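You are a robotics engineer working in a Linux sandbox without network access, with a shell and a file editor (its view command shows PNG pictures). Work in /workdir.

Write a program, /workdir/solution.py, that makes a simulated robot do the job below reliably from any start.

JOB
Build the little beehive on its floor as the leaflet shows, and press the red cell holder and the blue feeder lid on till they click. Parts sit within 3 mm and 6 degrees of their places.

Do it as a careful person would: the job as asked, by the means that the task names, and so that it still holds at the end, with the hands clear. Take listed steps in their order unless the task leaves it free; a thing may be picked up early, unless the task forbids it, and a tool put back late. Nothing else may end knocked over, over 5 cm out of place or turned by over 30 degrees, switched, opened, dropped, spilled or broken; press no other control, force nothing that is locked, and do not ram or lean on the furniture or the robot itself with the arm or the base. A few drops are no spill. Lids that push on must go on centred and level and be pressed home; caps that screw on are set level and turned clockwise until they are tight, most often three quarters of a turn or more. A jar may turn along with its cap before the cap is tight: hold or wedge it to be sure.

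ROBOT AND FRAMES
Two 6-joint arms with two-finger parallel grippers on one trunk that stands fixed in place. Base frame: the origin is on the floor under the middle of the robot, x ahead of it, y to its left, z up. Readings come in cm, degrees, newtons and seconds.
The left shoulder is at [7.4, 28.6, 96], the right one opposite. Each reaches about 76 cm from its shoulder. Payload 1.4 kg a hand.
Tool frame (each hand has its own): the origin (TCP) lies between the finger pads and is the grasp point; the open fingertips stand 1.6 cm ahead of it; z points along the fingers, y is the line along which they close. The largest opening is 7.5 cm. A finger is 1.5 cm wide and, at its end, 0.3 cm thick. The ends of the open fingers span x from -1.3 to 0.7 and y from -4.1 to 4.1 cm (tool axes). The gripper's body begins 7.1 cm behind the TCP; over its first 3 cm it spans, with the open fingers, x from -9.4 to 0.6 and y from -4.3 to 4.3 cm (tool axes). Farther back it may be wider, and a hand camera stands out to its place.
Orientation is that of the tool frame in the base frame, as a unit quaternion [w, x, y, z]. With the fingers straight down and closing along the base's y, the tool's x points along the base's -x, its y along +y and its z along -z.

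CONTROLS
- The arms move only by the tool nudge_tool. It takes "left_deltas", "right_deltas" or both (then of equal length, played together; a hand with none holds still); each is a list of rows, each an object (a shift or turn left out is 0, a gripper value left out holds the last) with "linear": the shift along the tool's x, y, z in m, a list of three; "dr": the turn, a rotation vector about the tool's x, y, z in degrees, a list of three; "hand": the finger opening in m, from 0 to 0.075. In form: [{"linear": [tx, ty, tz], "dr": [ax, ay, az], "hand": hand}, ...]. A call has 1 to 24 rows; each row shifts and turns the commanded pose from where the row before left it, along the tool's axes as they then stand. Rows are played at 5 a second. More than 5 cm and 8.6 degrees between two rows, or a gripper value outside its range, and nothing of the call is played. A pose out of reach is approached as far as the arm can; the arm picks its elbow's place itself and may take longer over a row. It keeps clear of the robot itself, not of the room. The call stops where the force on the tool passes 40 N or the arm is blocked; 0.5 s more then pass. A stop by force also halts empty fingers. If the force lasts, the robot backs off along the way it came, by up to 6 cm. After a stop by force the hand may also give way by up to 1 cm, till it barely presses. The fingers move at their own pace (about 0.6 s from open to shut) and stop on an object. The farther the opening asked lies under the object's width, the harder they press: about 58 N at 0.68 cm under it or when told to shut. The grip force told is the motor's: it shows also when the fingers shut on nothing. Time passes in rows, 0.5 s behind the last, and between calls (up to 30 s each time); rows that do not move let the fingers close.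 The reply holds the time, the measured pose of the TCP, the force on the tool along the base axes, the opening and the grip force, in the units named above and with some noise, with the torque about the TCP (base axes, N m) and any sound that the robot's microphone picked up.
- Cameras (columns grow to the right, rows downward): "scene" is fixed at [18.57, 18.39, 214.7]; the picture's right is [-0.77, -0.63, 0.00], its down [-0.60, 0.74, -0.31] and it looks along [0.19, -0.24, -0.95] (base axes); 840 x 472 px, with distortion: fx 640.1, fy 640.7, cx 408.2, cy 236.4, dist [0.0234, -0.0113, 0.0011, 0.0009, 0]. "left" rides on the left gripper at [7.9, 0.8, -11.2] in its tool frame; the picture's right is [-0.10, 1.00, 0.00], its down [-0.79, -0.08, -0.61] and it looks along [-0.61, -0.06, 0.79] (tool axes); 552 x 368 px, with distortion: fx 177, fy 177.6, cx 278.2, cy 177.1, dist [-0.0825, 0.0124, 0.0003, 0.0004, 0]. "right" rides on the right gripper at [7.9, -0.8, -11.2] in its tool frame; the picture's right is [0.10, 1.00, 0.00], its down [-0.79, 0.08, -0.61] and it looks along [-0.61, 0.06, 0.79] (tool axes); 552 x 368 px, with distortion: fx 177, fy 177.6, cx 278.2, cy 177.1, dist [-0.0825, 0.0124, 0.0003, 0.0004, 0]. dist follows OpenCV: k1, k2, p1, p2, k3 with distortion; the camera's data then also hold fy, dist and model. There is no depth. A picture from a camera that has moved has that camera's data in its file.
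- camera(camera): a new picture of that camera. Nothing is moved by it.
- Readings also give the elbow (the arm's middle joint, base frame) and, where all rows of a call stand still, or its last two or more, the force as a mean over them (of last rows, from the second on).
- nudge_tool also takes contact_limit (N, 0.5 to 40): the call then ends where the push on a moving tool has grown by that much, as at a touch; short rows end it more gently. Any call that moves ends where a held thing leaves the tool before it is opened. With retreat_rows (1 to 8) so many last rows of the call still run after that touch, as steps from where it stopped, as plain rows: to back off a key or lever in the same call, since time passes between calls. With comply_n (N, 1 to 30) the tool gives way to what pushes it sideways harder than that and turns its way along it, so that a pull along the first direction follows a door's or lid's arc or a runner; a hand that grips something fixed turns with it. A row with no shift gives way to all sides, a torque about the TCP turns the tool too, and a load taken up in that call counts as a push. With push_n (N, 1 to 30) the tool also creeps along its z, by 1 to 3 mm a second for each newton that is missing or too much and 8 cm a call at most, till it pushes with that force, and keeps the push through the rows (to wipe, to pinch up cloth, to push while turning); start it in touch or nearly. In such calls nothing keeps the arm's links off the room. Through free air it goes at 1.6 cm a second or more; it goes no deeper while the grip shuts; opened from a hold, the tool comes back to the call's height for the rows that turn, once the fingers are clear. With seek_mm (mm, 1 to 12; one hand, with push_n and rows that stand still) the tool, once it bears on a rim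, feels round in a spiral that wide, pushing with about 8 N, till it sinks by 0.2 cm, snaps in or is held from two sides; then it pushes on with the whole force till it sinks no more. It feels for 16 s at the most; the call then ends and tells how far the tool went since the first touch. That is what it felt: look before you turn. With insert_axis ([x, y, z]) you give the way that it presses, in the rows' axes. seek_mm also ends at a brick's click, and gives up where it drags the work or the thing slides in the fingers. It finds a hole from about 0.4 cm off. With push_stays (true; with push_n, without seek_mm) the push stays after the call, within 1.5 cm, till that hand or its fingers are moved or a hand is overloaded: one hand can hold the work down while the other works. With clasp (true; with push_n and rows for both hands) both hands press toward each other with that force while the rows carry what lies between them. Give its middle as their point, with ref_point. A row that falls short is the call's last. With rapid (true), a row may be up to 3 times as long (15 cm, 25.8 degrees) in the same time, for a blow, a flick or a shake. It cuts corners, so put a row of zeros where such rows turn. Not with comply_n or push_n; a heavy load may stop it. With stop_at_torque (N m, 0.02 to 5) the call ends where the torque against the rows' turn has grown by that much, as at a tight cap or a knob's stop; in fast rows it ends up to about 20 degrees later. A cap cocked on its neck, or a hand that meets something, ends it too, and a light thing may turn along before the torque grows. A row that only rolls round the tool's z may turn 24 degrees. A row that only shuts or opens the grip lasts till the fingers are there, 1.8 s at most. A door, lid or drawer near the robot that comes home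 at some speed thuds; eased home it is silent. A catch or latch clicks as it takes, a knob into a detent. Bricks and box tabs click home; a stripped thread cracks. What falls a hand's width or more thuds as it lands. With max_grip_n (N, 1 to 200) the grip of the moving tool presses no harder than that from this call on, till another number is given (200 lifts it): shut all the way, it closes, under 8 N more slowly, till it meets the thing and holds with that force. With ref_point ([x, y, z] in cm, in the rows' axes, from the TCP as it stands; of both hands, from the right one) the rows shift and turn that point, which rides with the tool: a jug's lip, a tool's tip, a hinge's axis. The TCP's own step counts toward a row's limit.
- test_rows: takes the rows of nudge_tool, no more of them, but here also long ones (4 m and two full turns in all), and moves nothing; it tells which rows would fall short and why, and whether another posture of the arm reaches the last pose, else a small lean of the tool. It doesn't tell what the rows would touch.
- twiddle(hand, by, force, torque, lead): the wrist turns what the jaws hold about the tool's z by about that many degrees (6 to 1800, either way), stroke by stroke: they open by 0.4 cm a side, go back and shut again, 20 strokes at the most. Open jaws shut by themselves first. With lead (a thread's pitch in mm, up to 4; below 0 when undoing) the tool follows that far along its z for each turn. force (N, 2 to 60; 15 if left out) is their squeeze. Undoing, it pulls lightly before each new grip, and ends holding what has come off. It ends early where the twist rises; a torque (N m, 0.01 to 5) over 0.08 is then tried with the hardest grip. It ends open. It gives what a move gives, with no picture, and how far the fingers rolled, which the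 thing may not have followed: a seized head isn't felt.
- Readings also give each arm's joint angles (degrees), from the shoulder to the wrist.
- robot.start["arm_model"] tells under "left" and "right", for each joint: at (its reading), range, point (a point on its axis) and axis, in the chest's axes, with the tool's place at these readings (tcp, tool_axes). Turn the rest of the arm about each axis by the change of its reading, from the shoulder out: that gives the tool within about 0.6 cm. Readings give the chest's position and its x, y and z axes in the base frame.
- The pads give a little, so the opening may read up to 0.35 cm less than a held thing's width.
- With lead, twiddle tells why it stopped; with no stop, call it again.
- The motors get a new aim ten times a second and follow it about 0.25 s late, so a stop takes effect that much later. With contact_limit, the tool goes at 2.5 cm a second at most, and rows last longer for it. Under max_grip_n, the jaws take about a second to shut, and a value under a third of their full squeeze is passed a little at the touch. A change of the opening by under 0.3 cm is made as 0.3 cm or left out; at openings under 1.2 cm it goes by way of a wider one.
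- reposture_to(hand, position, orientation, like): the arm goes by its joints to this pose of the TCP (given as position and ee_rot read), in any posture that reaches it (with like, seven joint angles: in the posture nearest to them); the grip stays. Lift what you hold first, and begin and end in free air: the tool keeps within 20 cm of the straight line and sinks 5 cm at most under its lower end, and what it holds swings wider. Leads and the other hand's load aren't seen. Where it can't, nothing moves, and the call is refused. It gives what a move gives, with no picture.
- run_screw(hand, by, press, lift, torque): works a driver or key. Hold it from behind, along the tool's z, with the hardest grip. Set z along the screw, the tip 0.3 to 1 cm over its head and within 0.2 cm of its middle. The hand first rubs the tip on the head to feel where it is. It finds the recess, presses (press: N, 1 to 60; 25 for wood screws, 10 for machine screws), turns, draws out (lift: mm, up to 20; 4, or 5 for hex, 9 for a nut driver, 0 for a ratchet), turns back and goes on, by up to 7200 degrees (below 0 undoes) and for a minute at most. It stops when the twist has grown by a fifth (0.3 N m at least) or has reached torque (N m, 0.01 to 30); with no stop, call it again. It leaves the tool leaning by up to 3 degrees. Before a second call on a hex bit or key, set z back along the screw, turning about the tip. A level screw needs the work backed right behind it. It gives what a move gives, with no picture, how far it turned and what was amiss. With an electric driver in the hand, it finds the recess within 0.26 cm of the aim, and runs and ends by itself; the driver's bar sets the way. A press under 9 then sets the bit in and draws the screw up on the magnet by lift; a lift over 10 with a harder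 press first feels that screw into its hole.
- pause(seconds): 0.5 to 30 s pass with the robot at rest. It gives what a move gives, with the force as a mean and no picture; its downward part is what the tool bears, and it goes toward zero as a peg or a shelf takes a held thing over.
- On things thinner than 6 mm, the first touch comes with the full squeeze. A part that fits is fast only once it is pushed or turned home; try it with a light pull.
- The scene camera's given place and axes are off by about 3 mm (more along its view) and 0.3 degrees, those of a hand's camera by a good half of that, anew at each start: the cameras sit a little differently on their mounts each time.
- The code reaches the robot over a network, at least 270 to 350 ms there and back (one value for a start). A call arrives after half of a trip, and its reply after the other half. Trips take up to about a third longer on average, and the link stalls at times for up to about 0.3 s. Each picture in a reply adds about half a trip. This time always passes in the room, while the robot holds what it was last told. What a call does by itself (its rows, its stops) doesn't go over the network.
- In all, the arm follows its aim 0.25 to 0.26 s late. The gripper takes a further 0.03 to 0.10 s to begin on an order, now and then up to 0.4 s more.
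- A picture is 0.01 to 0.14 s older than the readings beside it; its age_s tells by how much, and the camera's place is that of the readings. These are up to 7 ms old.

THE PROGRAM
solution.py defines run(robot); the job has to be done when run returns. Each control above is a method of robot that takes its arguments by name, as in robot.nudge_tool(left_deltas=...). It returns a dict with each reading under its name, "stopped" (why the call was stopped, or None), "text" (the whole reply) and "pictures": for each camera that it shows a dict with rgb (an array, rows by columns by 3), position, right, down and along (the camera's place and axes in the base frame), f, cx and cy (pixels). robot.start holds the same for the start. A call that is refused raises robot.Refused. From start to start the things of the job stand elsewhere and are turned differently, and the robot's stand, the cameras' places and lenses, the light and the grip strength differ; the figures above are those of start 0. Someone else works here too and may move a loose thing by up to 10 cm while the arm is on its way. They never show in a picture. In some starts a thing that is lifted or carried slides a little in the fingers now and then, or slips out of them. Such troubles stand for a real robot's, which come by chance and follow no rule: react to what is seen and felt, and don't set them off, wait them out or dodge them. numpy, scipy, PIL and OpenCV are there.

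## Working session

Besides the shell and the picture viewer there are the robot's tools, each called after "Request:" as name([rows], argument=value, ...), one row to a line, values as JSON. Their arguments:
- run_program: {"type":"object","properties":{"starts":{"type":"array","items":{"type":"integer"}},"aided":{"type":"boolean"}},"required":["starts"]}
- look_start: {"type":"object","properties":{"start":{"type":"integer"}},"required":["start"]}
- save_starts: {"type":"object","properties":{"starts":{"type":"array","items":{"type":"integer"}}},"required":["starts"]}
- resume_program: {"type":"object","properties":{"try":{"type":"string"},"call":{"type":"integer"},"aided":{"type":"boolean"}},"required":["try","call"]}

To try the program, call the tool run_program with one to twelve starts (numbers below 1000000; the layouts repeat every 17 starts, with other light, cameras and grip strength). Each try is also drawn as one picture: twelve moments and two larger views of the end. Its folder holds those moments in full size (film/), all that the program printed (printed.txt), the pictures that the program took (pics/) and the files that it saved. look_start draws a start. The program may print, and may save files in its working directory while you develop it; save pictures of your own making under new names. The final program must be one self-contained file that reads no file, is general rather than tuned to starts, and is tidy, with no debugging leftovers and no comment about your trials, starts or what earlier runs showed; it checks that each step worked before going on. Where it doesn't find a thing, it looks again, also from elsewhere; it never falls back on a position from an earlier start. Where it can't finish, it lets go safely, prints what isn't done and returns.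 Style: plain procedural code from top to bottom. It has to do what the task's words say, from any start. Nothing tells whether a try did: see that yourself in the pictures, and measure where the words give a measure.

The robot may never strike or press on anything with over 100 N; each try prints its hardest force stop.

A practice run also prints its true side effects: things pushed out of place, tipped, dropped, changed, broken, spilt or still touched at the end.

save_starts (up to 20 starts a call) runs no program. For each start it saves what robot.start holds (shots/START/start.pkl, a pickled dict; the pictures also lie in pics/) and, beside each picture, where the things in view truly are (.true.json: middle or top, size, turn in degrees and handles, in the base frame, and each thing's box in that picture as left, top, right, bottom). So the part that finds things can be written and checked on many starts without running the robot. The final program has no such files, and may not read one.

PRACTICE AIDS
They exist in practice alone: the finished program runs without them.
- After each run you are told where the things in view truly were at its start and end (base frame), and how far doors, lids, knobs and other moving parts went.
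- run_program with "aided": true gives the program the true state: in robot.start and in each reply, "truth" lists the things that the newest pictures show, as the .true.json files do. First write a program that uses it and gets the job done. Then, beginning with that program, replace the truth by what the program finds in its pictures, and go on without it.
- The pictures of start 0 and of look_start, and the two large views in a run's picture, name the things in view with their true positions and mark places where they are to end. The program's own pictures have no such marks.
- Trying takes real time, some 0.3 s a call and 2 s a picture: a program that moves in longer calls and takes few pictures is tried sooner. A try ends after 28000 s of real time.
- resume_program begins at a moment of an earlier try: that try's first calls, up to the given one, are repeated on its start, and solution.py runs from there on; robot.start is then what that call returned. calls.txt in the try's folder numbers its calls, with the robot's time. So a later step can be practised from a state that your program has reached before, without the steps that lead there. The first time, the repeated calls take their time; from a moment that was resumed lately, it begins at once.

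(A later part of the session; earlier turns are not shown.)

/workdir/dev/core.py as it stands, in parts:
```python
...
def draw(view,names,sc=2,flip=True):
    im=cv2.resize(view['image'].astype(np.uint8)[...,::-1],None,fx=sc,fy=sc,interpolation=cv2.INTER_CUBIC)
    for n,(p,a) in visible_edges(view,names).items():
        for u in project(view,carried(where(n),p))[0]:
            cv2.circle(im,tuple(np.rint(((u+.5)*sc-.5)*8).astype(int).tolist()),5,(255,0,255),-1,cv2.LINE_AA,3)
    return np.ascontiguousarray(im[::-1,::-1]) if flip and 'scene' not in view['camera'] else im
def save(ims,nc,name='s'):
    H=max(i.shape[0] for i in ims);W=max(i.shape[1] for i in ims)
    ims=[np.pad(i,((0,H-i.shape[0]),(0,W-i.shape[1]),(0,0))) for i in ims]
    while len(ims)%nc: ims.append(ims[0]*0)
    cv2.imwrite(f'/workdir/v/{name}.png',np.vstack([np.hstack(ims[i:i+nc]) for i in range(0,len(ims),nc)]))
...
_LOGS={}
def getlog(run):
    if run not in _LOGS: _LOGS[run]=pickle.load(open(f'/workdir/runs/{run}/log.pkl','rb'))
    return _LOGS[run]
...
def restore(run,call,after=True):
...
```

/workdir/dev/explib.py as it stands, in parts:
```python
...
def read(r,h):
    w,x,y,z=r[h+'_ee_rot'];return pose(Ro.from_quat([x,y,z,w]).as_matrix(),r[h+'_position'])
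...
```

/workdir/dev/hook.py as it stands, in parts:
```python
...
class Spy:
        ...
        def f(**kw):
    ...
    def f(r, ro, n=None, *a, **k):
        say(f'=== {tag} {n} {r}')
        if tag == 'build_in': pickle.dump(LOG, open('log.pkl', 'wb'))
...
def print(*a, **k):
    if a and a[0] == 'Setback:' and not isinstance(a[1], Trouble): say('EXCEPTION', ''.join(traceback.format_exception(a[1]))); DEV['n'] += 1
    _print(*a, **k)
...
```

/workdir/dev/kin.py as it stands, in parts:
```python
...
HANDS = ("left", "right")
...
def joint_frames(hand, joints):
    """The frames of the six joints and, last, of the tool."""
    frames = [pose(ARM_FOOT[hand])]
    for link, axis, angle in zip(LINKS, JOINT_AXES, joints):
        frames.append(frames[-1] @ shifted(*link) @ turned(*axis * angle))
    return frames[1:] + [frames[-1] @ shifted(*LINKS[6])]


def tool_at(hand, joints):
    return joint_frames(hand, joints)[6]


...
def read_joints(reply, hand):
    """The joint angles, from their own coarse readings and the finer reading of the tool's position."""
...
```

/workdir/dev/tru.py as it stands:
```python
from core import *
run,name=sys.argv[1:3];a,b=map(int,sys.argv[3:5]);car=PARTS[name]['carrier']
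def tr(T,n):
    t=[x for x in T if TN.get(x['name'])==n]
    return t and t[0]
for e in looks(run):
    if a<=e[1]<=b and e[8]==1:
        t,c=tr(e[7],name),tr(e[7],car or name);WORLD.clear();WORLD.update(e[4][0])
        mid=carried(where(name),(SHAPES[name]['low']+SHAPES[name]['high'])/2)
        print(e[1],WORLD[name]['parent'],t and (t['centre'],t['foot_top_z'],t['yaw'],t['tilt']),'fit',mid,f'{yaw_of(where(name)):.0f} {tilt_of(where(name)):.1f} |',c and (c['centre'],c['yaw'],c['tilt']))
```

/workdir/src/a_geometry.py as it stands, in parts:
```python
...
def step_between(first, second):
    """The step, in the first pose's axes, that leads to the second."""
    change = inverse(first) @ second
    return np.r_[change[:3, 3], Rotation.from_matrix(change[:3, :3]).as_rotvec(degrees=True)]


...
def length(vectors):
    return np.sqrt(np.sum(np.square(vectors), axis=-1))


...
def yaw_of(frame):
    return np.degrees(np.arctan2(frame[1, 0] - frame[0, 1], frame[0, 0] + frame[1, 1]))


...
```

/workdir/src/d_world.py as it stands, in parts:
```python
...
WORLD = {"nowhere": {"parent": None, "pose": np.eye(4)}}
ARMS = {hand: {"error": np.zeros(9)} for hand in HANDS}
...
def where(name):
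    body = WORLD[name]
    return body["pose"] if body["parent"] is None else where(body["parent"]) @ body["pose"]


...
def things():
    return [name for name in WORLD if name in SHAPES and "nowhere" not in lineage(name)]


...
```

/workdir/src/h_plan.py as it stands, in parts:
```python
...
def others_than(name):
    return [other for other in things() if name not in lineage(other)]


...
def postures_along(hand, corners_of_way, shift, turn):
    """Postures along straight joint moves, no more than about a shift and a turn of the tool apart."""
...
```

```bash
cd /workdir/dev; export OMP_NUM_THREADS=1 OPENBLAS_NUM_THREADS=1; cat > blk3.py <<'E'
from core import *
import os,re,core
for run in ['014_start15','014_start8','015_start12','015_start15','015_start4','015_start7','016_start2','016_start4','016_start9']:
    L=getlog(run)
    tr=open(f'/workdir/runs/{run}/trace.txt').read().split('\n')
    bears={int(l[1:].split()[0]):l for l in tr if ' bear ' in l and ' bear 0' not in l}
    C=[e for e in L if e[0]=='call'];print(run)
    for i,e in enumerate(C[:-1]):
        st=e[3]['stopped'];r=e[3]
        if e[1] in bears:
            h=max(HANDS,key=lambda h:abs(r[h+'_contact_force'][2]));cmd=C[i+1][4][h];j=read_joints(r,h);d=step_between(tool_at(h,j),tool_at(h,cmd))
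            last=(h,j,cmd,int(bears[e[1]].split()[3]))
            if length(d[:3])>10.5: print('   ok',e[1],last[3],'L %.1f A %.1f'%(length(d[:3]),length(d[3:])),cmd-j,'cmdz %.1f'%tool_at(h,cmd)[2,3],'x %.1f'%tool_at(h,cmd)[0,3])
        elif st and 'blocked' in st:
            h,j,cmd,F=last;F2={9:15,15:20,20:25,25:29,29:32,32:35}[F];end=j+(cmd-j)*F2/F;n=len(postures_along(h,[cmd,end],.8,2))+1;row=int(st.split()[3]);c=cmd+(end-cmd)*min(1,row/(n-1));d=step_between(tool_at(h,j),tool_at(h,c))
            print(' STOP',e[1],F2,f'row {row}/{n}','L %.1f A %.1f'%(length(d[:3]),length(d[3:])),c-j,'cmdz %.1f'%tool_at(h,c)[2,3],'x %.1f'%tool_at(h,c)[0,3],st[30:70])
    core._LOGS.clear()
E
python blk3.py
```

```text
014_start15
   ok 737 20 L 11.5 A 21.1 [-0.02  6.85  4.45  9.81 -0.23  0.14] cmdz 82.3 x 40.6
014_start8
   ok 754 25 L 12.5 A 23.3 [ 0.27  8.04  5.01 10.15 -2.65  0.35] cmdz 78.9 x 38.8
   ok 874 20 L 10.8 A 19.1 [ 0.11  7.3   4.05  7.72 -0.75 -0.04] cmdz 81.8 x 42.0
015_start12
   ok 117 25 L 12.6 A 20.8 [-0.16  8.58  4.38  7.55 -3.32 -0.02] cmdz 70.4 x 30.9
015_start15
   ok 47 15 L 11.0 A 17.6 [0.16 5.6  3.32 8.65 0.2  0.05] cmdz 70.1 x 39.7
 STOP 50 20 row 7/6 L 14.5 A 23.4 [ 0.21  7.47  4.42 11.53  0.27  0.07] cmdz 68.0 x 37.8  the arm was blocked; the commanded pose
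015_start4
   ok 69 25 L 10.7 A 16.8 [-0.05  7.85  4.08  4.87  0.92 -0.32] cmdz 69.6 x 30.5
   ok 72 29 L 12.3 A 19.3 [-0.    8.89  5.11  5.32  1.09 -0.37] cmdz 68.5 x 29.5
   ok 75 32 L 13.4 A 21.0 [-0.12  9.73  5.55  5.69  1.12 -0.4 ] cmdz 67.6 x 28.8
 STOP 78 35 row 3/3 L 14.6 A 23.0 [-0.13 10.64  6.07  6.22  1.22 -0.44] cmdz 67.1 x 28.2  the arm was blocked; the commanded pose
015_start7
   ok 59 32 L 10.7 A 13.4 [-0.11  9.58  4.5  -1.4   4.42  0.31] cmdz 67.6 x 30.4
   ok 110 20 L 13.4 A 21.4 [ 0.05  8.11  3.82  9.41 -1.65 -0.11] cmdz 69.3 x 24.1
 STOP 113 25 row 6/6 L 16.6 A 26.8 [ 0.06 10.14  4.77 11.76 -2.06 -0.14] cmdz 67.4 x 23.2 the arm was blocked; the commanded pose 
016_start2
   ok 626 29 L 10.6 A 19.9 [-0.07  9.29  4.08  6.35 -0.27  0.83] cmdz 81.1 x 34.6
 STOP 627 32 row 3/3 L 11.7 A 22.0 [-0.08 10.25  4.5   7.01 -0.29  0.92] cmdz 80.4 x 34.1  the arm was blocked (hand on something 
   ok 694 32 L 11.6 A 21.9 [-0.07  9.04  5.88  6.9  -2.97  0.42] cmdz 80.6 x 34.5
 STOP 695 35 row 3/3 L 12.7 A 24.0 [-0.07  9.89  6.43  7.55 -3.24  0.45] cmdz 80.0 x 33.8 the arm was blocked (hand on something o
   ok 758 25 L 12.1 A 23.9 [-0.05  7.33  4.82 11.74  1.61 -0.04] cmdz 80.6 x 33.4
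   ok 759 29 L 14.0 A 27.5 [-0.02  8.6   5.96 12.91  1.83 -0.  ] cmdz 79.3 x 32.0
   ok 890 20 L 10.8 A 20.0 [ 0.07  7.3   3.9   8.84 -0.83  0.16] cmdz 83.3 x 39.6
   ok 891 25 L 12.9 A 24.5 [ 0.09  8.76  4.9  10.86 -0.91  0.08] cmdz 81.5 x 38.1
016_start4
 STOP 676 15 row 8/7 L 10.9 A 18.6 [ 0.29  6.45  2.72  9.41 -0.28  0.02] cmdz 81.7 x 40.3 the arm was blocked; the commanded pose 
 STOP 697 15 row 8/7 L 11.7 A 20.2 [ 0.02  5.9   3.84 10.32 -0.6  -0.58] cmdz 82.2 x 40.4 the arm was blocked (hand on something o
016_start9
 STOP 869 20 row 5/5 L 11.9 A 21.3 [-0.16  6.94  5.52  8.86  0.35 -0.04] cmdz 80.5 x 42.7  the arm was blocked (hand on something 
```

```bash
cd /workdir && awk '/=== build_in lid/{f=1} f' runs/016_start4/trace.txt | grep -v " plan " | cut -c1-235 | grep -v "creep" | sed 's/| dish n.*//; s/| crown n.*//; s/| floor n.*//; s/look [0-9.]*s all//' | head -100 | cut -c1-150; cd dev; export OMP_NUM_THREADS=1 OPENBLAS_NUM_THREADS=1; python tru.py 016_start4 roof 770 951 | cut -c1-150 | awk 'NR%2==0'
```

```text
[754 1538s] === build_in lid None
[756 1545s] travel left [-19.  38.  90.  12. -18. -18.] err [-0.09 -0.68 -0.12  0.05  0.44 -0.34]
[757 1545s]  0.88 l:0.43,0.9 | roof n212 s0.89 c0.75 e0.88 d0.02,0.1
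[760 1551s]  0.81 l:0.10,0.9 | roof n212 s0.82 c0.76 e0.81 d0.03,0.0
[762 1556s] grip left 0 1.97 55.6
[764 1559s]  0.82 | roof n278 s0.83 c0.71 e0.83 d0.34,0.4
[764 1559s] === pick roof None
[766 1565s] travel right [-15. -32. 110.  78.   0.   0.] err [ 2.53 -0.77 -0.69 -0.03  1.17  1.51]
[769 1575s] travel left [-42.  39.  55.  49.  22.  26.] err [-0.34 -1.22  0.41  0.09 -0.91 -0.75]
[771 1581s] travel right [-12.  36.  71.  75. -56. -14.] err [ 0.34 -1.35  0.84 -0.35  1.23  0.52]
[773 1581s]  0.75 l:0.27,0.9 r:0.30,0.9 | roof n696 s0.75 c0.60 e0.75 d0.03,0.2 MISS [-0.57 -0.05  7.85  0.43  0.58  1.46] 
[776 1587s]  0.77 l:0.10,0.2 r:0.07,0.2 | roof n680 s0.77 c0.62 e0.77 d0.00,0.1 MISS [ 0.04 -0.02  4.99  0.61 -0.27  0.16] 
[776 1587s] look BOLD2.5 1.2s all 0.77 l:0.07,0.1 r:0.12,0.3 | roof n679 s0.77 c0.62 e0.77 d0.00,0.1 MISS [ 0.04 -0.02  5.    0.77 -0.17  0.1 ] 
[776 1587s] look BOLD5 1.3s all 0.77 l:0.08,0.1 r:0.14,0.4 | roof n687 s0.77 c0.62 e0.76 d0.01,0.1 MISS [ 0.07 -0.04  5.04  0.74 -0.08  0.11] 
[779 1595s]  0.78 l:0.02,0.4 r:0.05,0.2 | roof n654 s0.80 c0.61 e0.80 d0.00,0.0 MISS [-0.05 -0.1   2.28  0.23 -0.16  0.31] 
[783 1608s] poised roof miss 0.690 h 0.32
[785 1608s]  0.79 l:0.05,0.3 r:0.10,0.1 | roof n664 s0.83 c0.62 e0.83 d0.01,0.1 MISS [-0.05  0.1   1.8   0.74  0.36  0.36] 
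[788 1619s] poised roof miss 0.450 h 0.46
[790 1619s]  0.79 l:0.03,0.1 r:0.03,0.1 | roof n661 s0.83 c0.61 e0.82 d0.01,0.0 MISS [ 0.12  0.11  1.91  0.73  0.05 -0.25] 
[794 1632s] poised roof miss 1.682 h 0.48
[796 1632s]  0.77 l:0.05,0.1 r:0.05,0.1 | roof n656 s0.81 c0.62 e0.81 d0.01,0.0 MISS [ 0.2  -0.15  1.93 -0.12 -0.14  0.13] 
[799 1636s]  0.79 l:0.03,0.1 r:0.03,0.1 | roof n645 s0.84 c0.62 e0.83 d0.01,0.0 MISS [ 0.12 -0.21  1.25 -0.5   0.51  0.18] 
[804 1645s]  0.79 l:0.02,0.0 r:0.01,0.1 | roof n653 s0.82 c0.62 e0.82 d0.00,0.1 MISS [-0.04 -0.12  1.91 -0.17  0.45  0.1 ] 
[808 1659s] poised roof miss 0.867 h 0.33
[810 1659s]  0.79 l:0.02,0.1 r:0.02,0.0 | roof n665 s0.83 c0.61 e0.83 d0.00,0.1 MISS [ 0.1   0.06  1.77  0.02  0.31 -0.12] 
[811 1664s] poised roof miss 0.489 h 0.70
[813 1664s]  0.79 l:0.02,0.0 r:0.04,0.1 | roof n660 s0.82 c0.63 e0.82 d0.00,0.0 MISS [ 0.16  0.07  2.16  0.14 -0.02  0.08] 
[816 1669s]  0.79 l:0.01,0.1 r:0.03,0.1 | roof n657 s0.83 c0.61 e0.83 d0.01,0.0 MISS [ 0.04 -0.01  1.35 -0.38  0.74 -0.  ] 
[819 1673s]  0.80 l:0.03,0.1 r:0.03,0.0 | roof n658 s0.84 c0.62 e0.84 d0.00,0.0 MISS [ 0.01 -0.    1.95 -0.47  0.87 -0.14] 
[823 1686s] poised roof miss 2.774 h 0.45
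[825 1686s]  0.80 l:0.02,0.1 r:0.03,0.0 | roof n657 s0.83 c0.60 e0.83 d0.00,0.0 MISS [-0.05 -0.09  1.9  -0.78  0.96 -0.01] 
[829 1700s] poised roof miss 0.906 h 0.19
[831 1700s]  0.78 l:0.02,0.1 r:0.04,0.1 | roof n661 s0.82 c0.62 e0.82 d0.01,0.0 MISS [ 0.02 -0.02  1.66 -0.79  1.03  0.07] 
[835 1713s] poised roof miss 0.577 h 0.54
[837 1713s]  0.79 l:0.01,0.1 r:0.02,0.1 | roof n668 s0.83 c0.60 e0.83 d0.00,0.0 MISS [ 0.11  0.14  1.98 -0.56  0.7  -0.17] 
[840 1717s]  0.80 l:0.02,0.2 r:0.05,0.1 | roof n658 s0.82 c0.60 e0.82 d0.00,0.1 MISS [-0.02 -0.04  0.9  -1.33  1.56 -0.29] 
[843 1722s]  0.80 l:0.02,0.2 r:0.03,0.1 | roof n665 s0.83 c0.62 e0.83 d0.01,0.0 MISS [ 0.06  0.05  2.18 -0.38  0.09 -0.13] 
[847 1736s] poised roof miss 1.539 h 0.89
[849 1736s]  0.81 l:0.02,0.0 r:0.07,0.2 | roof n679 s0.83 c0.60 e0.83 d0.01,0.0 MISS [ 0.16  0.29  2.32 -0.06 -0.05 -0.13] 
[850 1741s] poised roof miss 0.697 h 0.62
[852 1741s]  0.80 l:0.02,0.1 r:0.02,0.0 | roof n670 s0.83 c0.61 e0.82 d0.01,0.1 MISS [-0.03  0.23  2.09 -0.31  0.34 -0.05] 
[856 1754s] poised roof miss 0.861 h 0.46
[858 1754s]  0.81 l:0.02,0.1 r:0.04,0.1 | roof n660 s0.85 c0.61 e0.84 d0.01,0.1 MISS [-0.07  0.17  1.92 -0.63  0.48 -0.54] 
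[861 1759s]  0.80 l:0.03,0.1 r:0.02,0.0 | roof n656 s0.83 c0.60 e0.83 d0.01,0.1 MISS [-0.14  0.04  1.1  -1.22  1.15 -0.58] 
[865 1766s]  0.77 l:0.08,0.3 r:0.13,0.3 | roof n660 s0.81 c0.61 e0.81 d0.01,0.1 MISS [ 0.04  0.25  2.33 -0.42  0.77  0.38] 
[869 1779s] poised roof miss 2.077 h 0.90
[871 1779s]  0.78 l:0.06,0.2 r:0.07,0.1 | roof n656 s0.81 c0.61 e0.81 d0.01,0.1 MISS [ 0.24  0.02  2.39 -1.37  0.56  0.07] 
[873 1787s] poised roof miss 0.641 h 0.80
[875 1787s]  0.79 l:0.03,0.2 r:0.05,0.0 | roof n655 s0.81 c0.61 e0.81 d0.00,0.1 MISS [ 0.07 -0.07  2.24 -1.52  0.99  0.1 ] 
[878 1792s]  0.79 l:0.03,0.1 r:0.02,0.0 | roof n648 s0.83 c0.63 e0.83 d0.00,0.1 MISS [-0.04 -0.18  1.12 -2.21  1.97  0.09] 
[878 1792s] TROUBLE the roof won't go in
[879 1796s] bear 0 [-0.9, 1.3, -4.0] [42.35 -9.21 94.49]
[883 1804s] bear 0 [3.8, -2.0, -0.1] [ 45.22 -24.15  98.76]
[888 1820s] travel left [ 15. -32. 110.  78.   0.   0.] err [ 0.62  0.2  -0.85  0.05  0.38  1.1 ]
[890 1824s] travel right [-15. -32. 110.  78.   0.   0.] err [ 2.53 -0.77 -1.1   1.36  1.27  1.81]
[893 1824s]  0.84 l:0.58,1.7 r:0.33,0.6 | roof n277 s0.86 c0.53 e0.85 d0.04,0.3
[896 1838s] travel left [-42.  40.  55.  49.  23.  26.] err [ 0.26 -0.44  0.29  0.32 -0.76 -0.37]
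[898 1844s] travel right [  0. -14. 112.  50. -42. -50.] err [ 0.64 -0.57 -0.76  0.69  1.12  0.65]
[900 1844s]  0.80 l:1.04,1.3 r:0.17,0.4 | roof n664 s0.84 c0.60 e0.84 d0.03,0.2 MISS [-0.5   0.41  6.47  0.43  1.43  0.73] 
[904 1852s]  0.85 l:0.08,0.1 r:0.12,0.1 | roof n670 s0.84 c0.61 e0.83 d0.01,0.1 MISS [ 0.22 -0.06  4.72 -0.43  0.53 -0.1 ] 
[904 1852s] look BOLD2.5 1.1s all 0.85 l:0.07,0.6 r:0.22,0.4 | roof n671 s0.84 c0.61 e0.84 d0.01,0.1 MISS [ 0.19 -0.02  4.7  -0.25  0.97  0.14] 
[904 1852s] look BOLD5 1.2s all 0.85 l:0.09,0.4 r:0.17,0.3 | roof n672 s0.84 c0.61 e0.84 d0.01,0.1 MISS [ 0.21 -0.04  4.71 -0.17  0.81  0.07] 
[907 1859s]  0.85 l:0.07,0.3 r:0.11,0.2 | roof n663 s0.85 c0.62 e0.85 d0.01,0.1 MISS [-0.04  0.08  2.06  0.13  0.47 -0.23] 
[909 1867s] poised roof miss 0.747 h 0.44
[911 1867s]  0.88 l:0.03,0.1 r:0.01,0.1 | roof n679 s0.87 c0.61 e0.87 d0.01,0.1 MISS [ 0.06  0.11  1.89 -0.12  0.38  0.43] 
[914 1877s] poised roof miss 0.592 h 0.54
[916 1877s]  0.87 l:0.03,0.1 r:0.09,0.1 | roof n688 s0.86 c0.62 e0.86 d0.00,0.0 MISS [ 0.14  0.07  2.01 -0.04  0.16  0.08] 
[919 1882s]  0.86 l:0.03,0.0 r:0.05,0.1 | roof n664 s0.87 c0.64 e0.86 d0.01,0.0 MISS [ 0.08 -0.01  1.43 -0.4   0.66  0.07] 
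[922 1886s]  0.86 l:0.04,0.2 r:0.07,0.3 | roof n671 s0.85 c0.62 e0.84 d0.01,0.0 MISS [ 0.1  -0.19  2.42  0.2  -0.17 -0.64] 
[926 1900s] poised roof miss 1.617 h 0.66
[928 1900s]  0.86 l:0.05,0.1 r:0.07,0.1 | roof n675 s0.87 c0.62 e0.87 d0.01,0.1 MISS [ 0.12  0.03  2.08  0.45 -0.02 -0.19] 
[932 1913s] poised roof miss 0.531 h 0.44
[934 1913s]  0.87 l:0.01,0.1 r:0.03,0.1 | roof n675 s0.86 c0.61 e0.85 d0.00,0.0 MISS [0.09 0.13 1.89 0.37 0.15 0.18] 
[938 1926s] poised roof miss 0.169 h 0.45
[940 1926s]  0.86 l:0.03,0.0 r:0.03,0.0 | roof n669 s0.86 c0.62 e0.86 d0.01,0.0 MISS [0.1  0.04 1.92 0.27 0.19 0.2 ] 
[943 1930s]  0.85 l:0.02,0.1 r:0.04,0.1 | roof n669 s0.85 c0.63 e0.85 d0.01,0.1 MISS [ 0.02 -0.1   1.01 -0.29  0.99  0.05] 
[943 1930s] === pass_rim roof None
[947 1941s] grip left 4.17 4.18 0.1
[951 1946s]  0.85 l:0.12,0.5 r:0.09,0.2 
[951 1946s] === build_in roof None
[953 1955s] travel left [ 15. -32. 110.  78.   0.   0.] err [ 0.18  0.7  -1.09 -0.29  0.22  0.99]
[955 1960s] travel right [-15. -32. 110.  78.   0.   0.] err [ 2.44 -0.89 -0.43  0.36  0.96  1.41]
776 left ([42.9, -11.1, 94.0], [90.0, 98.1], 104.0, 1) fit [ 42.43 -10.17  94.31] -76 1.0 | ([43.0, -11.2, 87.2], 104.0, 0)
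785 left ([43.1, -10.9, 90.8], [86.6, 95.0], 104.0, 2) fit [ 42.54 -10.09  91.12] -76 1.0 | ([43.0, -11.1, 87.2], 104.0, 0)
796 left ([42.8, -11.2, 90.9], [86.9, 94.9], 103.0, 1) fit [ 42.4  -10.32  91.25] -76 0.3 | ([43.0, -11.1, 87.2], 104.0, 0)
804 left ([42.9, -11.0, 90.9], [86.8, 95.0], 103.0, 1) fit [ 42.38 -10.11  91.23] -76 0.3 | ([42.9, -11.1, 87.2], 103.0, 0)
813 left ([43.1, -11.1, 91.1], [87.0, 95.2], 103.0, 1) fit [ 42.58 -10.22  91.49] -77 0.4 | ([42.9, -11.1, 87.2], 103.0, 0)
819 left ([43.0, -11.0, 90.9], [86.8, 95.0], 103.0, 1) fit [ 42.51 -10.14  91.27] -77 0.8 | ([42.9, -11.1, 87.2], 103.0, 0)
831 left ([43.0, -11.0, 90.6], [86.4, 94.7], 103.0, 1) fit [ 42.55 -10.15  90.98] -77 1.0 | ([42.9, -11.0, 87.2], 103.0, 0)
840 left ([43.0, -11.0, 89.9], [85.6, 94.1], 103.0, 2) fit [ 42.52 -10.15  90.22] -77 1.8 | ([42.9, -11.0, 87.2], 103.0, 0)
849 left ([43.2, -11.0, 91.3], [87.3, 95.3], 103.0, 1) fit [ 42.8  -10.11  91.65] -77 0.3 | ([42.9, -11.0, 87.2], 103.0, 0)
858 left ([43.1, -10.9, 90.9], [86.9, 94.9], 103.0, 0) fit [ 42.64 -10.03  91.25] -76 0.5 | ([42.9, -11.0, 87.2], 103.0, 0)
865 left ([43.2, -10.8, 91.3], [87.3, 95.3], 104.0, 1) fit [42.63 -9.95 91.65] -76 0.7 | ([42.9, -11.0, 87.2], 103.0, 0)
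875 left ([43.0, -11.0, 91.2], [87.1, 95.3], 103.0, 1) fit [ 42.49 -10.11  91.56] -76 1.5 | ([42.9, -11.0, 87.2], 103.0, 0)
893 left ([21.5, 34.5, 102.5], [95.8, 109.2], -166.0, 17) fit [ 20.67  35.77 102.89] 15 16.8 | ([42.9, -11.0, 87.2], 103.0, 0)
904 left ([42.9, -11.1, 93.7], [89.7, 97.7], 104.0, 1) fit [42.55 -9.74 94.05] -76 0.4 | ([42.9, -11.0, 87.2], 103.0, 0)
911 left ([43.0, -10.9, 91.0], [87.0, 95.0], 104.0, 0) fit [42.64 -9.6  91.21] -75 0.3 | ([42.9, -11.0, 87.2], 103.0, 0)
919 left ([42.9, -11.0, 90.5], [86.4, 94.5], 104.0, 1) fit [42.53 -9.65 90.76] -76 0.5 | ([42.9, -11.0, 87.2], 103.0, 0)
928 left ([43.1, -11.0, 91.2], [87.2, 95.2], 105.0, 0) fit [42.69 -9.63 91.4 ] -75 0.7 | ([42.9, -11.0, 87.2], 103.0, 0)
940 left ([43.0, -11.0, 91.0], [87.0, 95.0], 104.0, 0) fit [42.64 -9.61 91.24] -75 0.5 | ([42.9, -11.0, 87.2], 103.0, 0)
951 crown ([43.0, -11.1, 89.3], [85.4, 93.2], 104.0, 0) fit [42.63 -9.76 89.54] -76 0.5 | ([42.9, -11.0, 87.2], 104.0, 0)
```

```bash
cd /workdir && grep -v "creep\| plan " runs/016_start7/trace.txt | cut -c1-200 | sed -n '18,34p'; awk '/=== build_in holder/{f=1} f' runs/016_start7/trace.txt | cut -c1-200 | head -36; cd dev; export OMP_NUM_THREADS=1 OPENBLAS_NUM_THREADS=1; python tru.py 016_start7 grille 10 30 | cut -c1-150; cat > lean.py <<'E'
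from core import *
V,e=restore('016_start7',737);ims=[draw(v,others_than('leaflet'),1) for v in V]
print(e[1],{n:(where(n)[:3,3].round(1).tolist(),round(yaw_of(where(n)))) for n in things() if WORLD[n]['parent'] is None})
print(ARMS['right']['joints'],[f[:3,3] for f in joint_frames('right',ARMS['right']['joints'])],where('right')[:3,3])
V,e=restore('016_start7',750);ims+=[draw(v,[],1) for v in V]
save(ims,3)
E
python lean.py
```

```text
[14 27s] look 1.9s all 0.89 l:0.46,0.8 r:0.15,0.5
[14 27s] site [ 42. -10.  74.] -59.99999999999999 ['grille', 'block', 'holder', 'cup']
[16 41s] travel right [ 51.  43.  91.  57.  10. -46.] err [ 0.01 -0.26  0.31 -0.02 -0.41  0.41]
[17 41s] look 0.4s all 0.76 r:0.32,0.6 | grille n147 s0.54 c0.33 e0.56 d1.08,0.2
[17 41s] look BOLD2.5 0.4s all 0.78 r:0.32,0.6 | grille n131 s0.64 c0.49 e0.65 d1.11,0.3
[19 45s] look 0.3s all 0.78 r:0.05,0.2 | grille n152 s0.61 c0.48 e0.62 d0.01,0.1
[21 50s] grip right 0 0.0 45.9
[22 52s] grip right 3.5 3.5 0.0
[22 52s] TROUBLE the fingers missed the grille
[23 53s] bear 0 [1.0, -1.0, 1.8] [ 28.39  21.41 107.25]
[24 54s] bear 0 [0.2, -0.3, -0.5] [31.56 -8.03 76.32]
[28 62s] travel left [ 15. -32. 110.  78.   0.   0.] err [-0.3  -0.89 -0.06  0.42 -0.3   0.3 ]
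[30 68s] travel right [-15. -32. 110.  78.   0.   0.] err [-0.11 -0.55 -0.63 -0.21  0.21 -0.5 ]
[33 68s] look 1.8s all 0.84 l:0.45,0.7 r:0.31,1.3
[33 68s] find grille 3 0.84 [ 32.24 -13.09  74.  ] 97
[33 68s] site [ 42. -10.  74.] -59.99999999999999 ['grille', 'block', 'holder', 'cup']
[35 84s] travel right [ 40.  26. 115.  40.  -0. -58.] err [-0.17 -0.43 -0.09  0.49 -0.53  0.36]
[731 1448s] === build_in holder None
[731 1448s] plan dish ('right', '1.0 pitch 22 open 7.5 0')
[731 1448s] plan dish ('right', '1.0 pitch 22 open 7.5 0')
[733 1458s] travel left [ 15. -32. 110.  78.   0.   0.] err [-0.4  -0.47 -0.18 -0.23  0.2  -0.  ]
[735 1464s] travel right [ 36.  25. 124.  47.  16. -47.] err [-0.07 -0.2  -0.68  0.62 -0.98 -0.41]
[736 1464s] look 0.5s all 0.86 r:0.22,0.5 | dish n390 s0.91 c0.91 e0.90 d0.07,0.0
[737 1467s]    creep r  ask [-0.07 -0.22 -2.25] got [-0.2  -0.17 -2.38] dq [ 0.    5.2   0.   -3.27  0.74  1.17] err [ 0.1   0.25  0.03 -0.05 -0.26  0.23]
[738 1467s] look 0.3s all 0.83 r:0.06,0.2 | dish n390 s0.86 c0.92 e0.86 d0.00,0.0
[739 1470s] TEXT the right forearm leant on something, up to 18 N
[739 1470s]    creep r  ask [ 0.13  0.04 -2.07] got [ 0.48  0.32 -1.02] dq [ 0.    2.57  1.74 -5.72  0.   -0.94] err [ 0.07 -2.19 -0.43  1.44  0.02 -0.07]
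[740 1472s] TEXT the right forearm leant on something, up to 15 N
[740 1472s]    creep r  ask [-0.39 -0.28 -1.05] got [ 0.15  0.06 -0.12] dq [ 0.    2.56  0.   -0.9   0.    0.  ] err [-0.1  -2.43 -0.05  0.44 -0.02 -0.11]
[741 1474s] TEXT the right forearm leant on something, up to 16 N
[741 1474s]    creep r  ask [-0.53 -0.36 -0.94] got [ 0.11  0.04 -0.09] dq [ 0.    2.44  0.   -0.43  0.    0.37] err [-0.1  -2.3  -0.08  0.12 -0.01 -0.27]
[742 1476s] TEXT the right forearm leant on something, up to 18 N
[742 1476s]    creep r  ask [-0.64 -0.41 -0.83] got [0.07 0.06 0.06] dq [0.32 2.45 0.   0.   0.39 0.51] err [ 0.01 -2.38 -0.12  0.    0.2   0.1 ]
[742 1476s] TROUBLE the right hand is blocked
[743 1478s] TEXT the right forearm leant on something, up to 15 N
[743 1478s] bear 0 [0.9, 0.0, 0.0] [ 21.99  34.04 105.87]
[744 1480s] TEXT the right forearm leant on something, up to 12 N
[744 1480s] bear 0 [-0.8, -0.5, 1.0] [ 29.34 -22.83  77.88]
[745 1482s]    creep r  ask [0.01 0.01 0.99] got [-0.05 -0.    1.07] dq [ 0.   -2.03  0.    1.72  0.    0.  ] err [ 0.05 -0.07 -0.05  0.32 -0.03  0.01]
[746 1484s]    creep r  ask [0.13 0.1  2.39] got [0.29 0.12 2.45] dq [ 0.   -3.88 -1.39  5.37  0.    0.  ] err [-0.17  0.2  -0.52  0.41 -0.03 -0.2 ]
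[747 1487s]    creep r  ask [0.17 0.13 3.44] got [0.46 0.31 3.57] dq [ 0.   -5.1  -2.55  7.62  0.    0.  ] err [-0.   -0.21 -0.38 -0.03  0.01 -0.4 ]
[748 1490s]    creep r  ask [0.18 0.13 3.43] got [0.18 0.12 3.42] dq [ 0.   -4.11 -3.66  7.73  0.    0.  ] err [-0.   -0.24  0.26 -0.28  0.01 -0.09]
[750 1492s] travel left [ 15. -32. 110.  78.   0.   0.] err [-0.02 -0.17 -0.14 -0.19  0.22 -0.  ]
[752 1497s] travel right [-15. -32. 110.  78.   0.   0.] err [ 0.51 -0.77  1.17 -0.47  0.59 -0.1 ]
[755 1497s] look 1.8s all 0.91 l:0.43,0.9 r:0.47,0.6
[755 1497s] plan dish ('right', '1.2 pitch 15 open 7.5 0')
[755 1497s] plan dish ('right', '1.2 pitch 15 open 7.5 0')
[757 1507s] travel right [ -5.  17. 132.  39. -14.  59.] err [-0.19 -0.58  0.47 -0.28  0.67 -0.63]
[758 1507s] look 0.4s all 0.81 r:0.36,0.8 | dish n405 s0.87 c0.72 e0.87 d0.05,0.0
[759 1510s]    creep r  ask [ 0.01  0.46 -2.03] got [ 0.04  0.59 -2.2 ] dq [ 0.64  5.22  0.   -3.49 -0.76  0.42] err [ 0.41  0.04  0.32 -0.74  0.15  0.29]
[760 1510s] look 0.3s all 0.79 r:0.06,0.2 | dish n407 s0.87 c0.72 e0.86 d0.01,0.0
[761 1513s]    creep r  ask [ 0.06 -0.2  -2.02] got [-0.08 -0.19 -2.18] dq [-0.47  4.74  0.   -3.74  0.   -0.36] err [ 0.02  0.22  0.27 -0.36  0.03 -0.15]
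[762 1515s] grip right 0 5.88 59.9
14 None ([32.1, -7.6, 74.8], [74.0, 75.6], -83.0, 0) fit [32.41 -7.93 74.8 ] 97 0.0 | ([53.3, -12.8, 75.9], -171.0, 0)
17 None ([32.0, -12.8, 74.8], [74.0, 75.6], -83.0, 0) fit [31.44 -7.46 74.8 ] 97 0.0 | ([53.3, -12.8, 75.9], -171.0, 0)
19 None ([32.0, -12.8, 74.8], [74.0, 75.6], -83.0, 0) fit [31.58 -8.68 74.8 ] 98 0.0 | ([53.3, -12.8, 75.9], -171.0, 0)
738 {'leaflet': ([72.6, -14.0, 74.0], -91), 'roof': ([56.8, 11.1, 74.0], 94), 'floor': ([42.3, -9.9, 74.0], -60), 'stand': ([46.3, -35.0, 74.0], -83), 'dish': ([28.4, -24.1, 74.0], -20), 'lid': ([35.4, 31.8, 74.0], -10), 'cup': ([37.5, -42.5, 74.0], -179)}
[ 36.31  30.41 123.3   44.19  15.19 -46.4 ] [array([  6., -30.,  96.]), array([  7.61, -28.82,  96.  ]), array([ 18.38, -20.9 , 118.77]), array([ 31.46, -11.29,  99.46]), array([ 29.63, -12.64,  92.42]), array([ 29.63, -12.64,  92.42]), array([ 27.93, -23.11,  78.87])] [ 28.37 -23.38  78.93]
```

View /workdir/v/s.png

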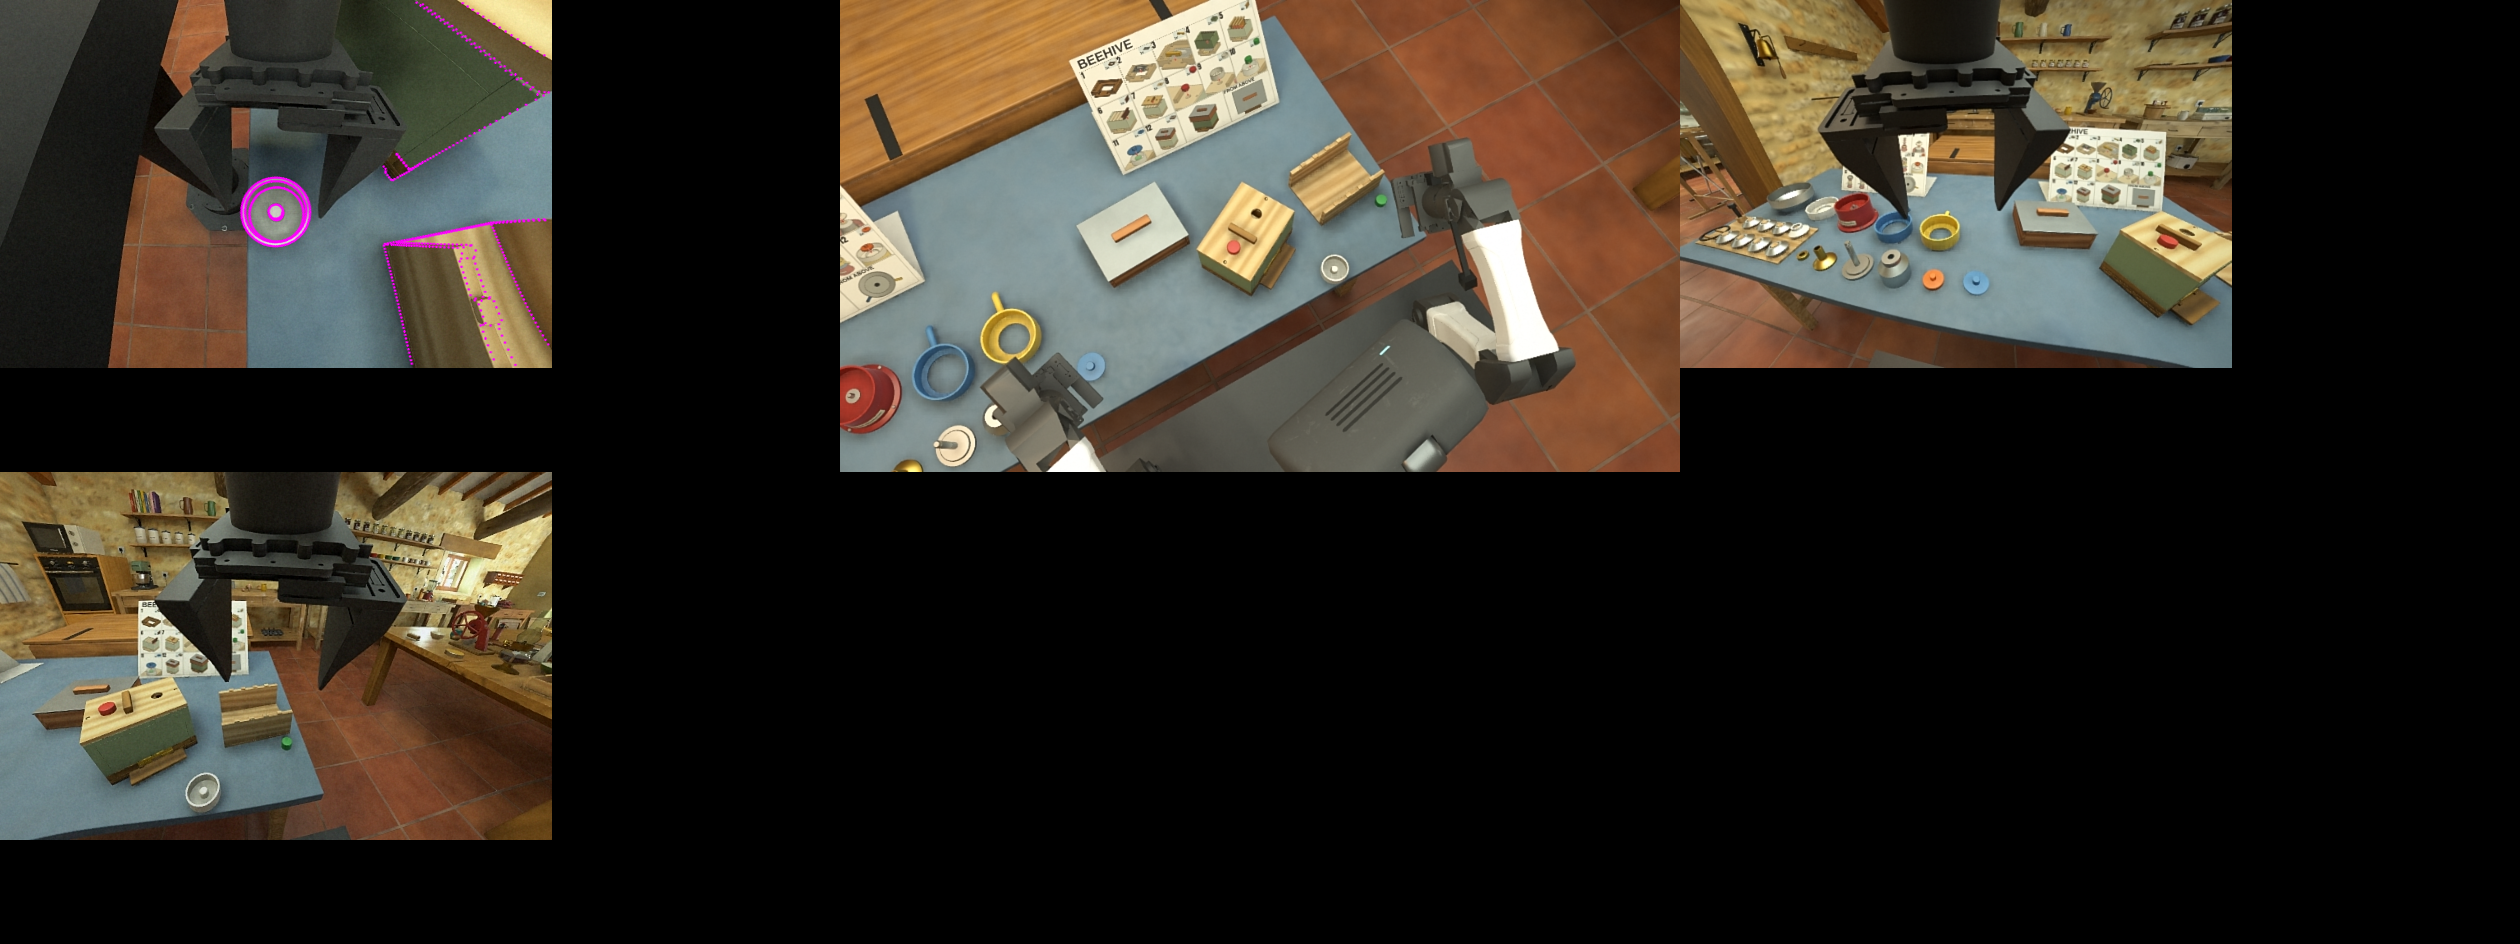

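```bash
cd /workdir && awk '/=== build_in grille/{f=1} f' runs/016_start9/trace.txt | grep -v " plan \|creep\|BOLD" | sed 's/| floor n.*//; s/look [0-9.]*s all//' | cut -c1-150 | head -52; cd dev; export OMP_NUM_THREADS=1 OPENBLAS_NUM_THREADS=1; python tru.py 016_start9 block 100 353 | cut -c1-150 | awk 'NR%3==0'
```

```text
[60 124s] === build_in grille None
[63 135s] travel right [21. 72. 35. 41. 14. 16.] err [ 0.41 -0.66 -0.14  0.28 -0.48 -0.66]
[64 135s]  0.84 r:0.48,1.2 | block n88 s0.98 c0.84 e0.94 d0.15,0.2
[67 141s]  0.83 r:0.16,0.3 | block n88 s0.94 c0.57 e0.91 d0.01,0.7
[71 150s] grip right 0 6.73 59.9
[73 153s]  0.89 r:0.17,0.1 | block n76 s0.95 c0.41 e0.86 d0.42,0.6
[73 153s] === pick block None
[75 160s] travel left [ 15. -32. 110.  78.   0.   0.] err [-0.27 -0.81  0.61 -0.48  0.07  0.21]
[78 171s] travel right [ 59.  65.  52.  33. -19. -29.] err [-0.13 -1.29  1.01  0.11  0.29  0.35]
[79 171s]  0.75 r:0.75,1.3 | block n76 s0.95 c0.85 e0.91 d0.10,0.5
[84 183s] grip right 8.93 7.51 0.1
[87 188s]  0.78 r:0.14,0.2 | block n87 s0.97 c0.70 e0.93 d0.68,0.0
[87 188s] === set_down block None
[90 198s] travel right [-15. -32. 110.  78.   0.   0.] err [ 0.28 -0.86  0.16 -0.56  0.12  0.2 ]
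[92 203s] travel left [-12.  10. 137.  18.  -2. -12.] err [-0.07 -0.02 -0.19  0.04  0.08  0.13]
[93 203s]  0.69 l:0.22,1.0 | block n87 s1.00 c0.89 e0.96 d0.09,0.6
[95 206s]  0.69 l:0.06,0.1 | block n87 s0.93 c0.59 e0.90 d0.04,0.1
[97 212s] grip left 0 1.1 59.2
[99 214s]  0.68 l:0.11,0.3 | block n41 s1.00 c0.57 e0.93 d0.21,1.2
[99 214s] === pick block None
[102 224s] travel left [-44.  67.  39.  64.   9.  37.] err [ 0.01 -0.76 -0.52  0.42 -0.34 -0.62]
[104 230s] travel right [ 38. -19. 148.   3.  -2. -47.] err [-0.11 -0.26 -0.52  0.73 -0.04  0.67]
[106 230s]  0.83 l:0.58,0.8 r:1.30,1.3 | block n87 s0.83 c0.78 e0.81 d0.27,0.9 MISS [ 0.18 -0.2   4.06 -0.91 -0.96  0.09] 
[109 235s]  0.80 l:0.07,0.2 r:0.04,0.1 | block n89 s0.85 c0.81 e0.83 d0.05,0.2 MISS [ 0.03  0.08  2.3  -0.12 -0.15 -0.08] 
[113 248s] poised block miss 1.147 h 0.04
[115 248s]  0.82 l:0.01,0.2 r:0.03,0.1 | block n91 s0.88 c0.79 e0.86 d0.04,0.3 MISS [-0.09 -0.07  1.6  -0.28 -0.8   0.04] 
[119 261s] poised block miss 2.067 h 1.12
[121 261s]  0.81 l:0.12,0.1 r:0.03,0.1 | block n89 s0.71 c0.72 e0.71 d0.03,0.2 MISS [-0.52 -0.33  2.76 -0.82 -0.24 -0.24] 
[125 274s] poised block miss 0.899 h 0.74
[127 274s]  0.81 l:0.16,0.2 r:0.03,0.1 | block n92 s0.76 c0.78 e0.75 d0.11,0.9 MISS [-0.23 -0.32  2.44 -0.75 -0.23  0.35] 
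[130 278s]  0.81 l:0.13,0.1 r:0.01,0.1 | block n88 s0.86 c0.74 e0.84 d0.07,0.6 MISS [-0.16 -0.26  1.52 -0.33 -1.4   0.16] 
[136 288s]  0.81 l:0.22,0.4 r:0.03,0.0 | block n88 s0.89 c0.78 e0.86 d0.04,0.3 MISS [-0.2   0.07  2.49  0.06 -0.01  0.11] 
[140 302s] poised block miss 0.789 h 0.63
[142 302s]  0.81 l:0.17,0.4 r:0.02,0.1 | block n87 s0.83 c0.75 e0.81 d0.02,0.2 MISS [-0.11 -0.3   2.3  -0.82 -0.65  0.18] 
[146 314s] poised block miss 1.194 h 0.74
[148 314s]  0.82 l:0.33,0.3 r:0.03,0.1 | block n91 s0.81 c0.79 e0.80 d0.02,0.2 MISS [-0.47 -0.27  2.64 -0.19 -0.13  0.16] 
[152 328s] poised block miss 5.029 h 0.99
[154 328s]  0.81 l:0.48,0.7 r:0.02,0.1 | block n84 s0.86 c0.83 e0.84 d0.03,0.2 MISS [-0.36 -0.35  2.23 -0.12 -1.18 -0.1 ] 
[157 332s]  0.82 l:0.09,0.2 r:0.01,0.0 | block n91 s0.88 c0.69 e0.86 d0.02,0.2 MISS [-0.54 -0.47  1.74 -0.09 -1.26 -0.2 ] 
[160 336s]  0.81 l:0.07,0.1 r:0.01,0.1 | block n91 s0.90 c0.74 e0.88 d0.03,0.1 MISS [-0.04 -0.07  2.11 -0.11 -0.73  0.49] 
[164 348s] poised block miss 3.493 h 1.09
[166 348s]  0.81 l:0.09,0.1 r:0.01,0.0 | block n92 s0.73 c0.72 e0.73 d0.06,0.7 MISS [-0.69 -0.39  2.7  -0.36 -0.79 -0.17] 
[170 361s] poised block miss 2.280 h 1.10
[172 361s]  0.82 l:0.04,0.1 r:0.01,0.1 | block n86 s0.79 c0.77 e0.78 d0.03,0.1 MISS [-0.61 -0.36  2.65 -0.72 -0.7  -0.18] 
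[176 374s] poised block miss 2.577 h 0.80
[178 374s]  0.81 l:0.05,0.1 r:0.01,0.1 | block n89 s0.90 c0.75 e0.87 d0.08,1.1 MISS [-0.44 -0.35  2.49 -0.96  0.18  0.08] 
[181 378s]  0.82 l:0.04,0.1 r:0.02,0.0 | block n89 s0.84 c0.69 e0.83 d0.05,0.4 MISS [-0.37 -0.29  1.71 -0.55 -0.72  0.04] 
[184 382s]  0.81 l:0.21,0.3 r:0.02,0.1 | block n85 s0.81 c0.81 e0.80 d0.04,0.0 MISS [-0.08  0.22  2.23  0.82 -1.06 -0.17] 
[188 395s] poised block miss 5.504 h 1.33
[190 395s]  0.83 l:0.21,0.2 r:0.01,0.0 | block n87 s0.89 c0.67 e0.86 d0.04,0.6 MISS [-0.65 -0.71  2.98 -1.22 -1.21  0.09] 
[194 409s] poised block miss 3.433 h 1.51
[196 409s]  0.81 l:0.10,0.1 r:0.01,0.0 | block n92 s0.86 c0.75 e0.84 d0.04,0.2 MISS [-0.74 -0.53  3.19 -1.36 -0.52  0.62] 
115 left ([44.1, -6.8, 77.8], [76.9, 78.6], -79.0, 1) fit [44.01 -6.17 77.77] 101 0.8 | ([48.3, -5.9, 75.9], -80.0, 0)
130 left ([44.3, -6.8, 77.7], [76.8, 78.6], -79.0, 2) fit [44.22 -6.21 77.7 ] 101 1.4 | ([48.3, -5.9, 75.9], -80.0, 0)
148 left ([44.3, -7.1, 78.7], [77.9, 79.6], -79.0, 1) fit [44.3  -6.48 78.81] 101 0.2 | ([48.3, -5.9, 75.9], -80.0, 0)
160 left ([44.1, -6.7, 78.2], [77.4, 79.1], -79.0, 2) fit [44.03 -6.11 78.28] 101 0.7 | ([48.3, -5.9, 75.9], -80.0, 0)
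178 left ([44.4, -7.1, 78.6], [77.8, 79.4], -79.0, 2) fit [44.37 -6.46 78.66] 101 1.0 | ([48.3, -5.9, 75.9], -79.0, 0)
190 left ([44.8, -7.2, 79.1], [78.3, 80.0], -79.0, 2) fit [44.77 -6.6  79.15] 101 1.7 | ([48.3, -5.9, 75.9], -79.0, 0)
205 left ([44.3, -6.8, 78.4], [77.5, 79.3], -79.0, 2) fit [44.28 -6.27 78.5 ] 101 0.2 | ([48.3, -5.9, 75.9], -80.0, 0)
222 left ([44.3, -7.1, 79.0], [78.2, 79.8], -78.0, 1) fit [44.32 -6.49 79.02] 101 0.8 | ([48.2, -5.8, 75.9], -80.0, 0)
242 left ([22.2, 34.2, 104.8], [103.3, 106.2], 16.0, 12) fit [ 21.94  34.94 104.97] -164 12.5 | ([48.2, -5.8, 75.9], -80.0, 0)
253 left ([44.0, -6.6, 78.4], [77.6, 79.1], -80.0, 1) fit [43.96 -6.09 78.26] 100 0.4 | ([48.2, -5.8, 75.9], -80.0, 0)
268 left ([44.4, -6.9, 79.0], [78.2, 79.8], -80.0, 1) fit [44.41 -6.48 78.87] 100 0.7 | ([48.2, -5.8, 75.9], -80.0, 0)
283 left ([44.4, -6.8, 77.7], [76.9, 78.6], -79.0, 1) fit [44.32 -6.25 77.61] 101 1.7 | ([48.2, -5.8, 75.9], -80.0, 0)
301 left ([43.8, -6.6, 78.0], [77.0, 78.9], -80.0, 3) fit [43.76 -6.03 77.92] 100 2.5 | ([48.2, -5.8, 75.9], -80.0, 0)
316 left ([43.8, -6.7, 77.8], [76.9, 78.7], -79.0, 3) fit [43.8  -6.13 77.75] 100 2.5 | ([48.2, -5.8, 75.9], -80.0, 0)
334 left ([44.0, -6.6, 77.6], [76.6, 78.6], -79.0, 3) fit [43.95 -6.07 77.54] 100 2.6 | ([48.2, -5.8, 75.9], -80.0, 0)
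345 left ([44.1, -6.9, 77.2], [76.2, 78.1], -79.0, 2) fit [44.11 -6.37 77.09] 101 1.5 | ([48.3, -6.0, 75.9], -79.0, 0)
```

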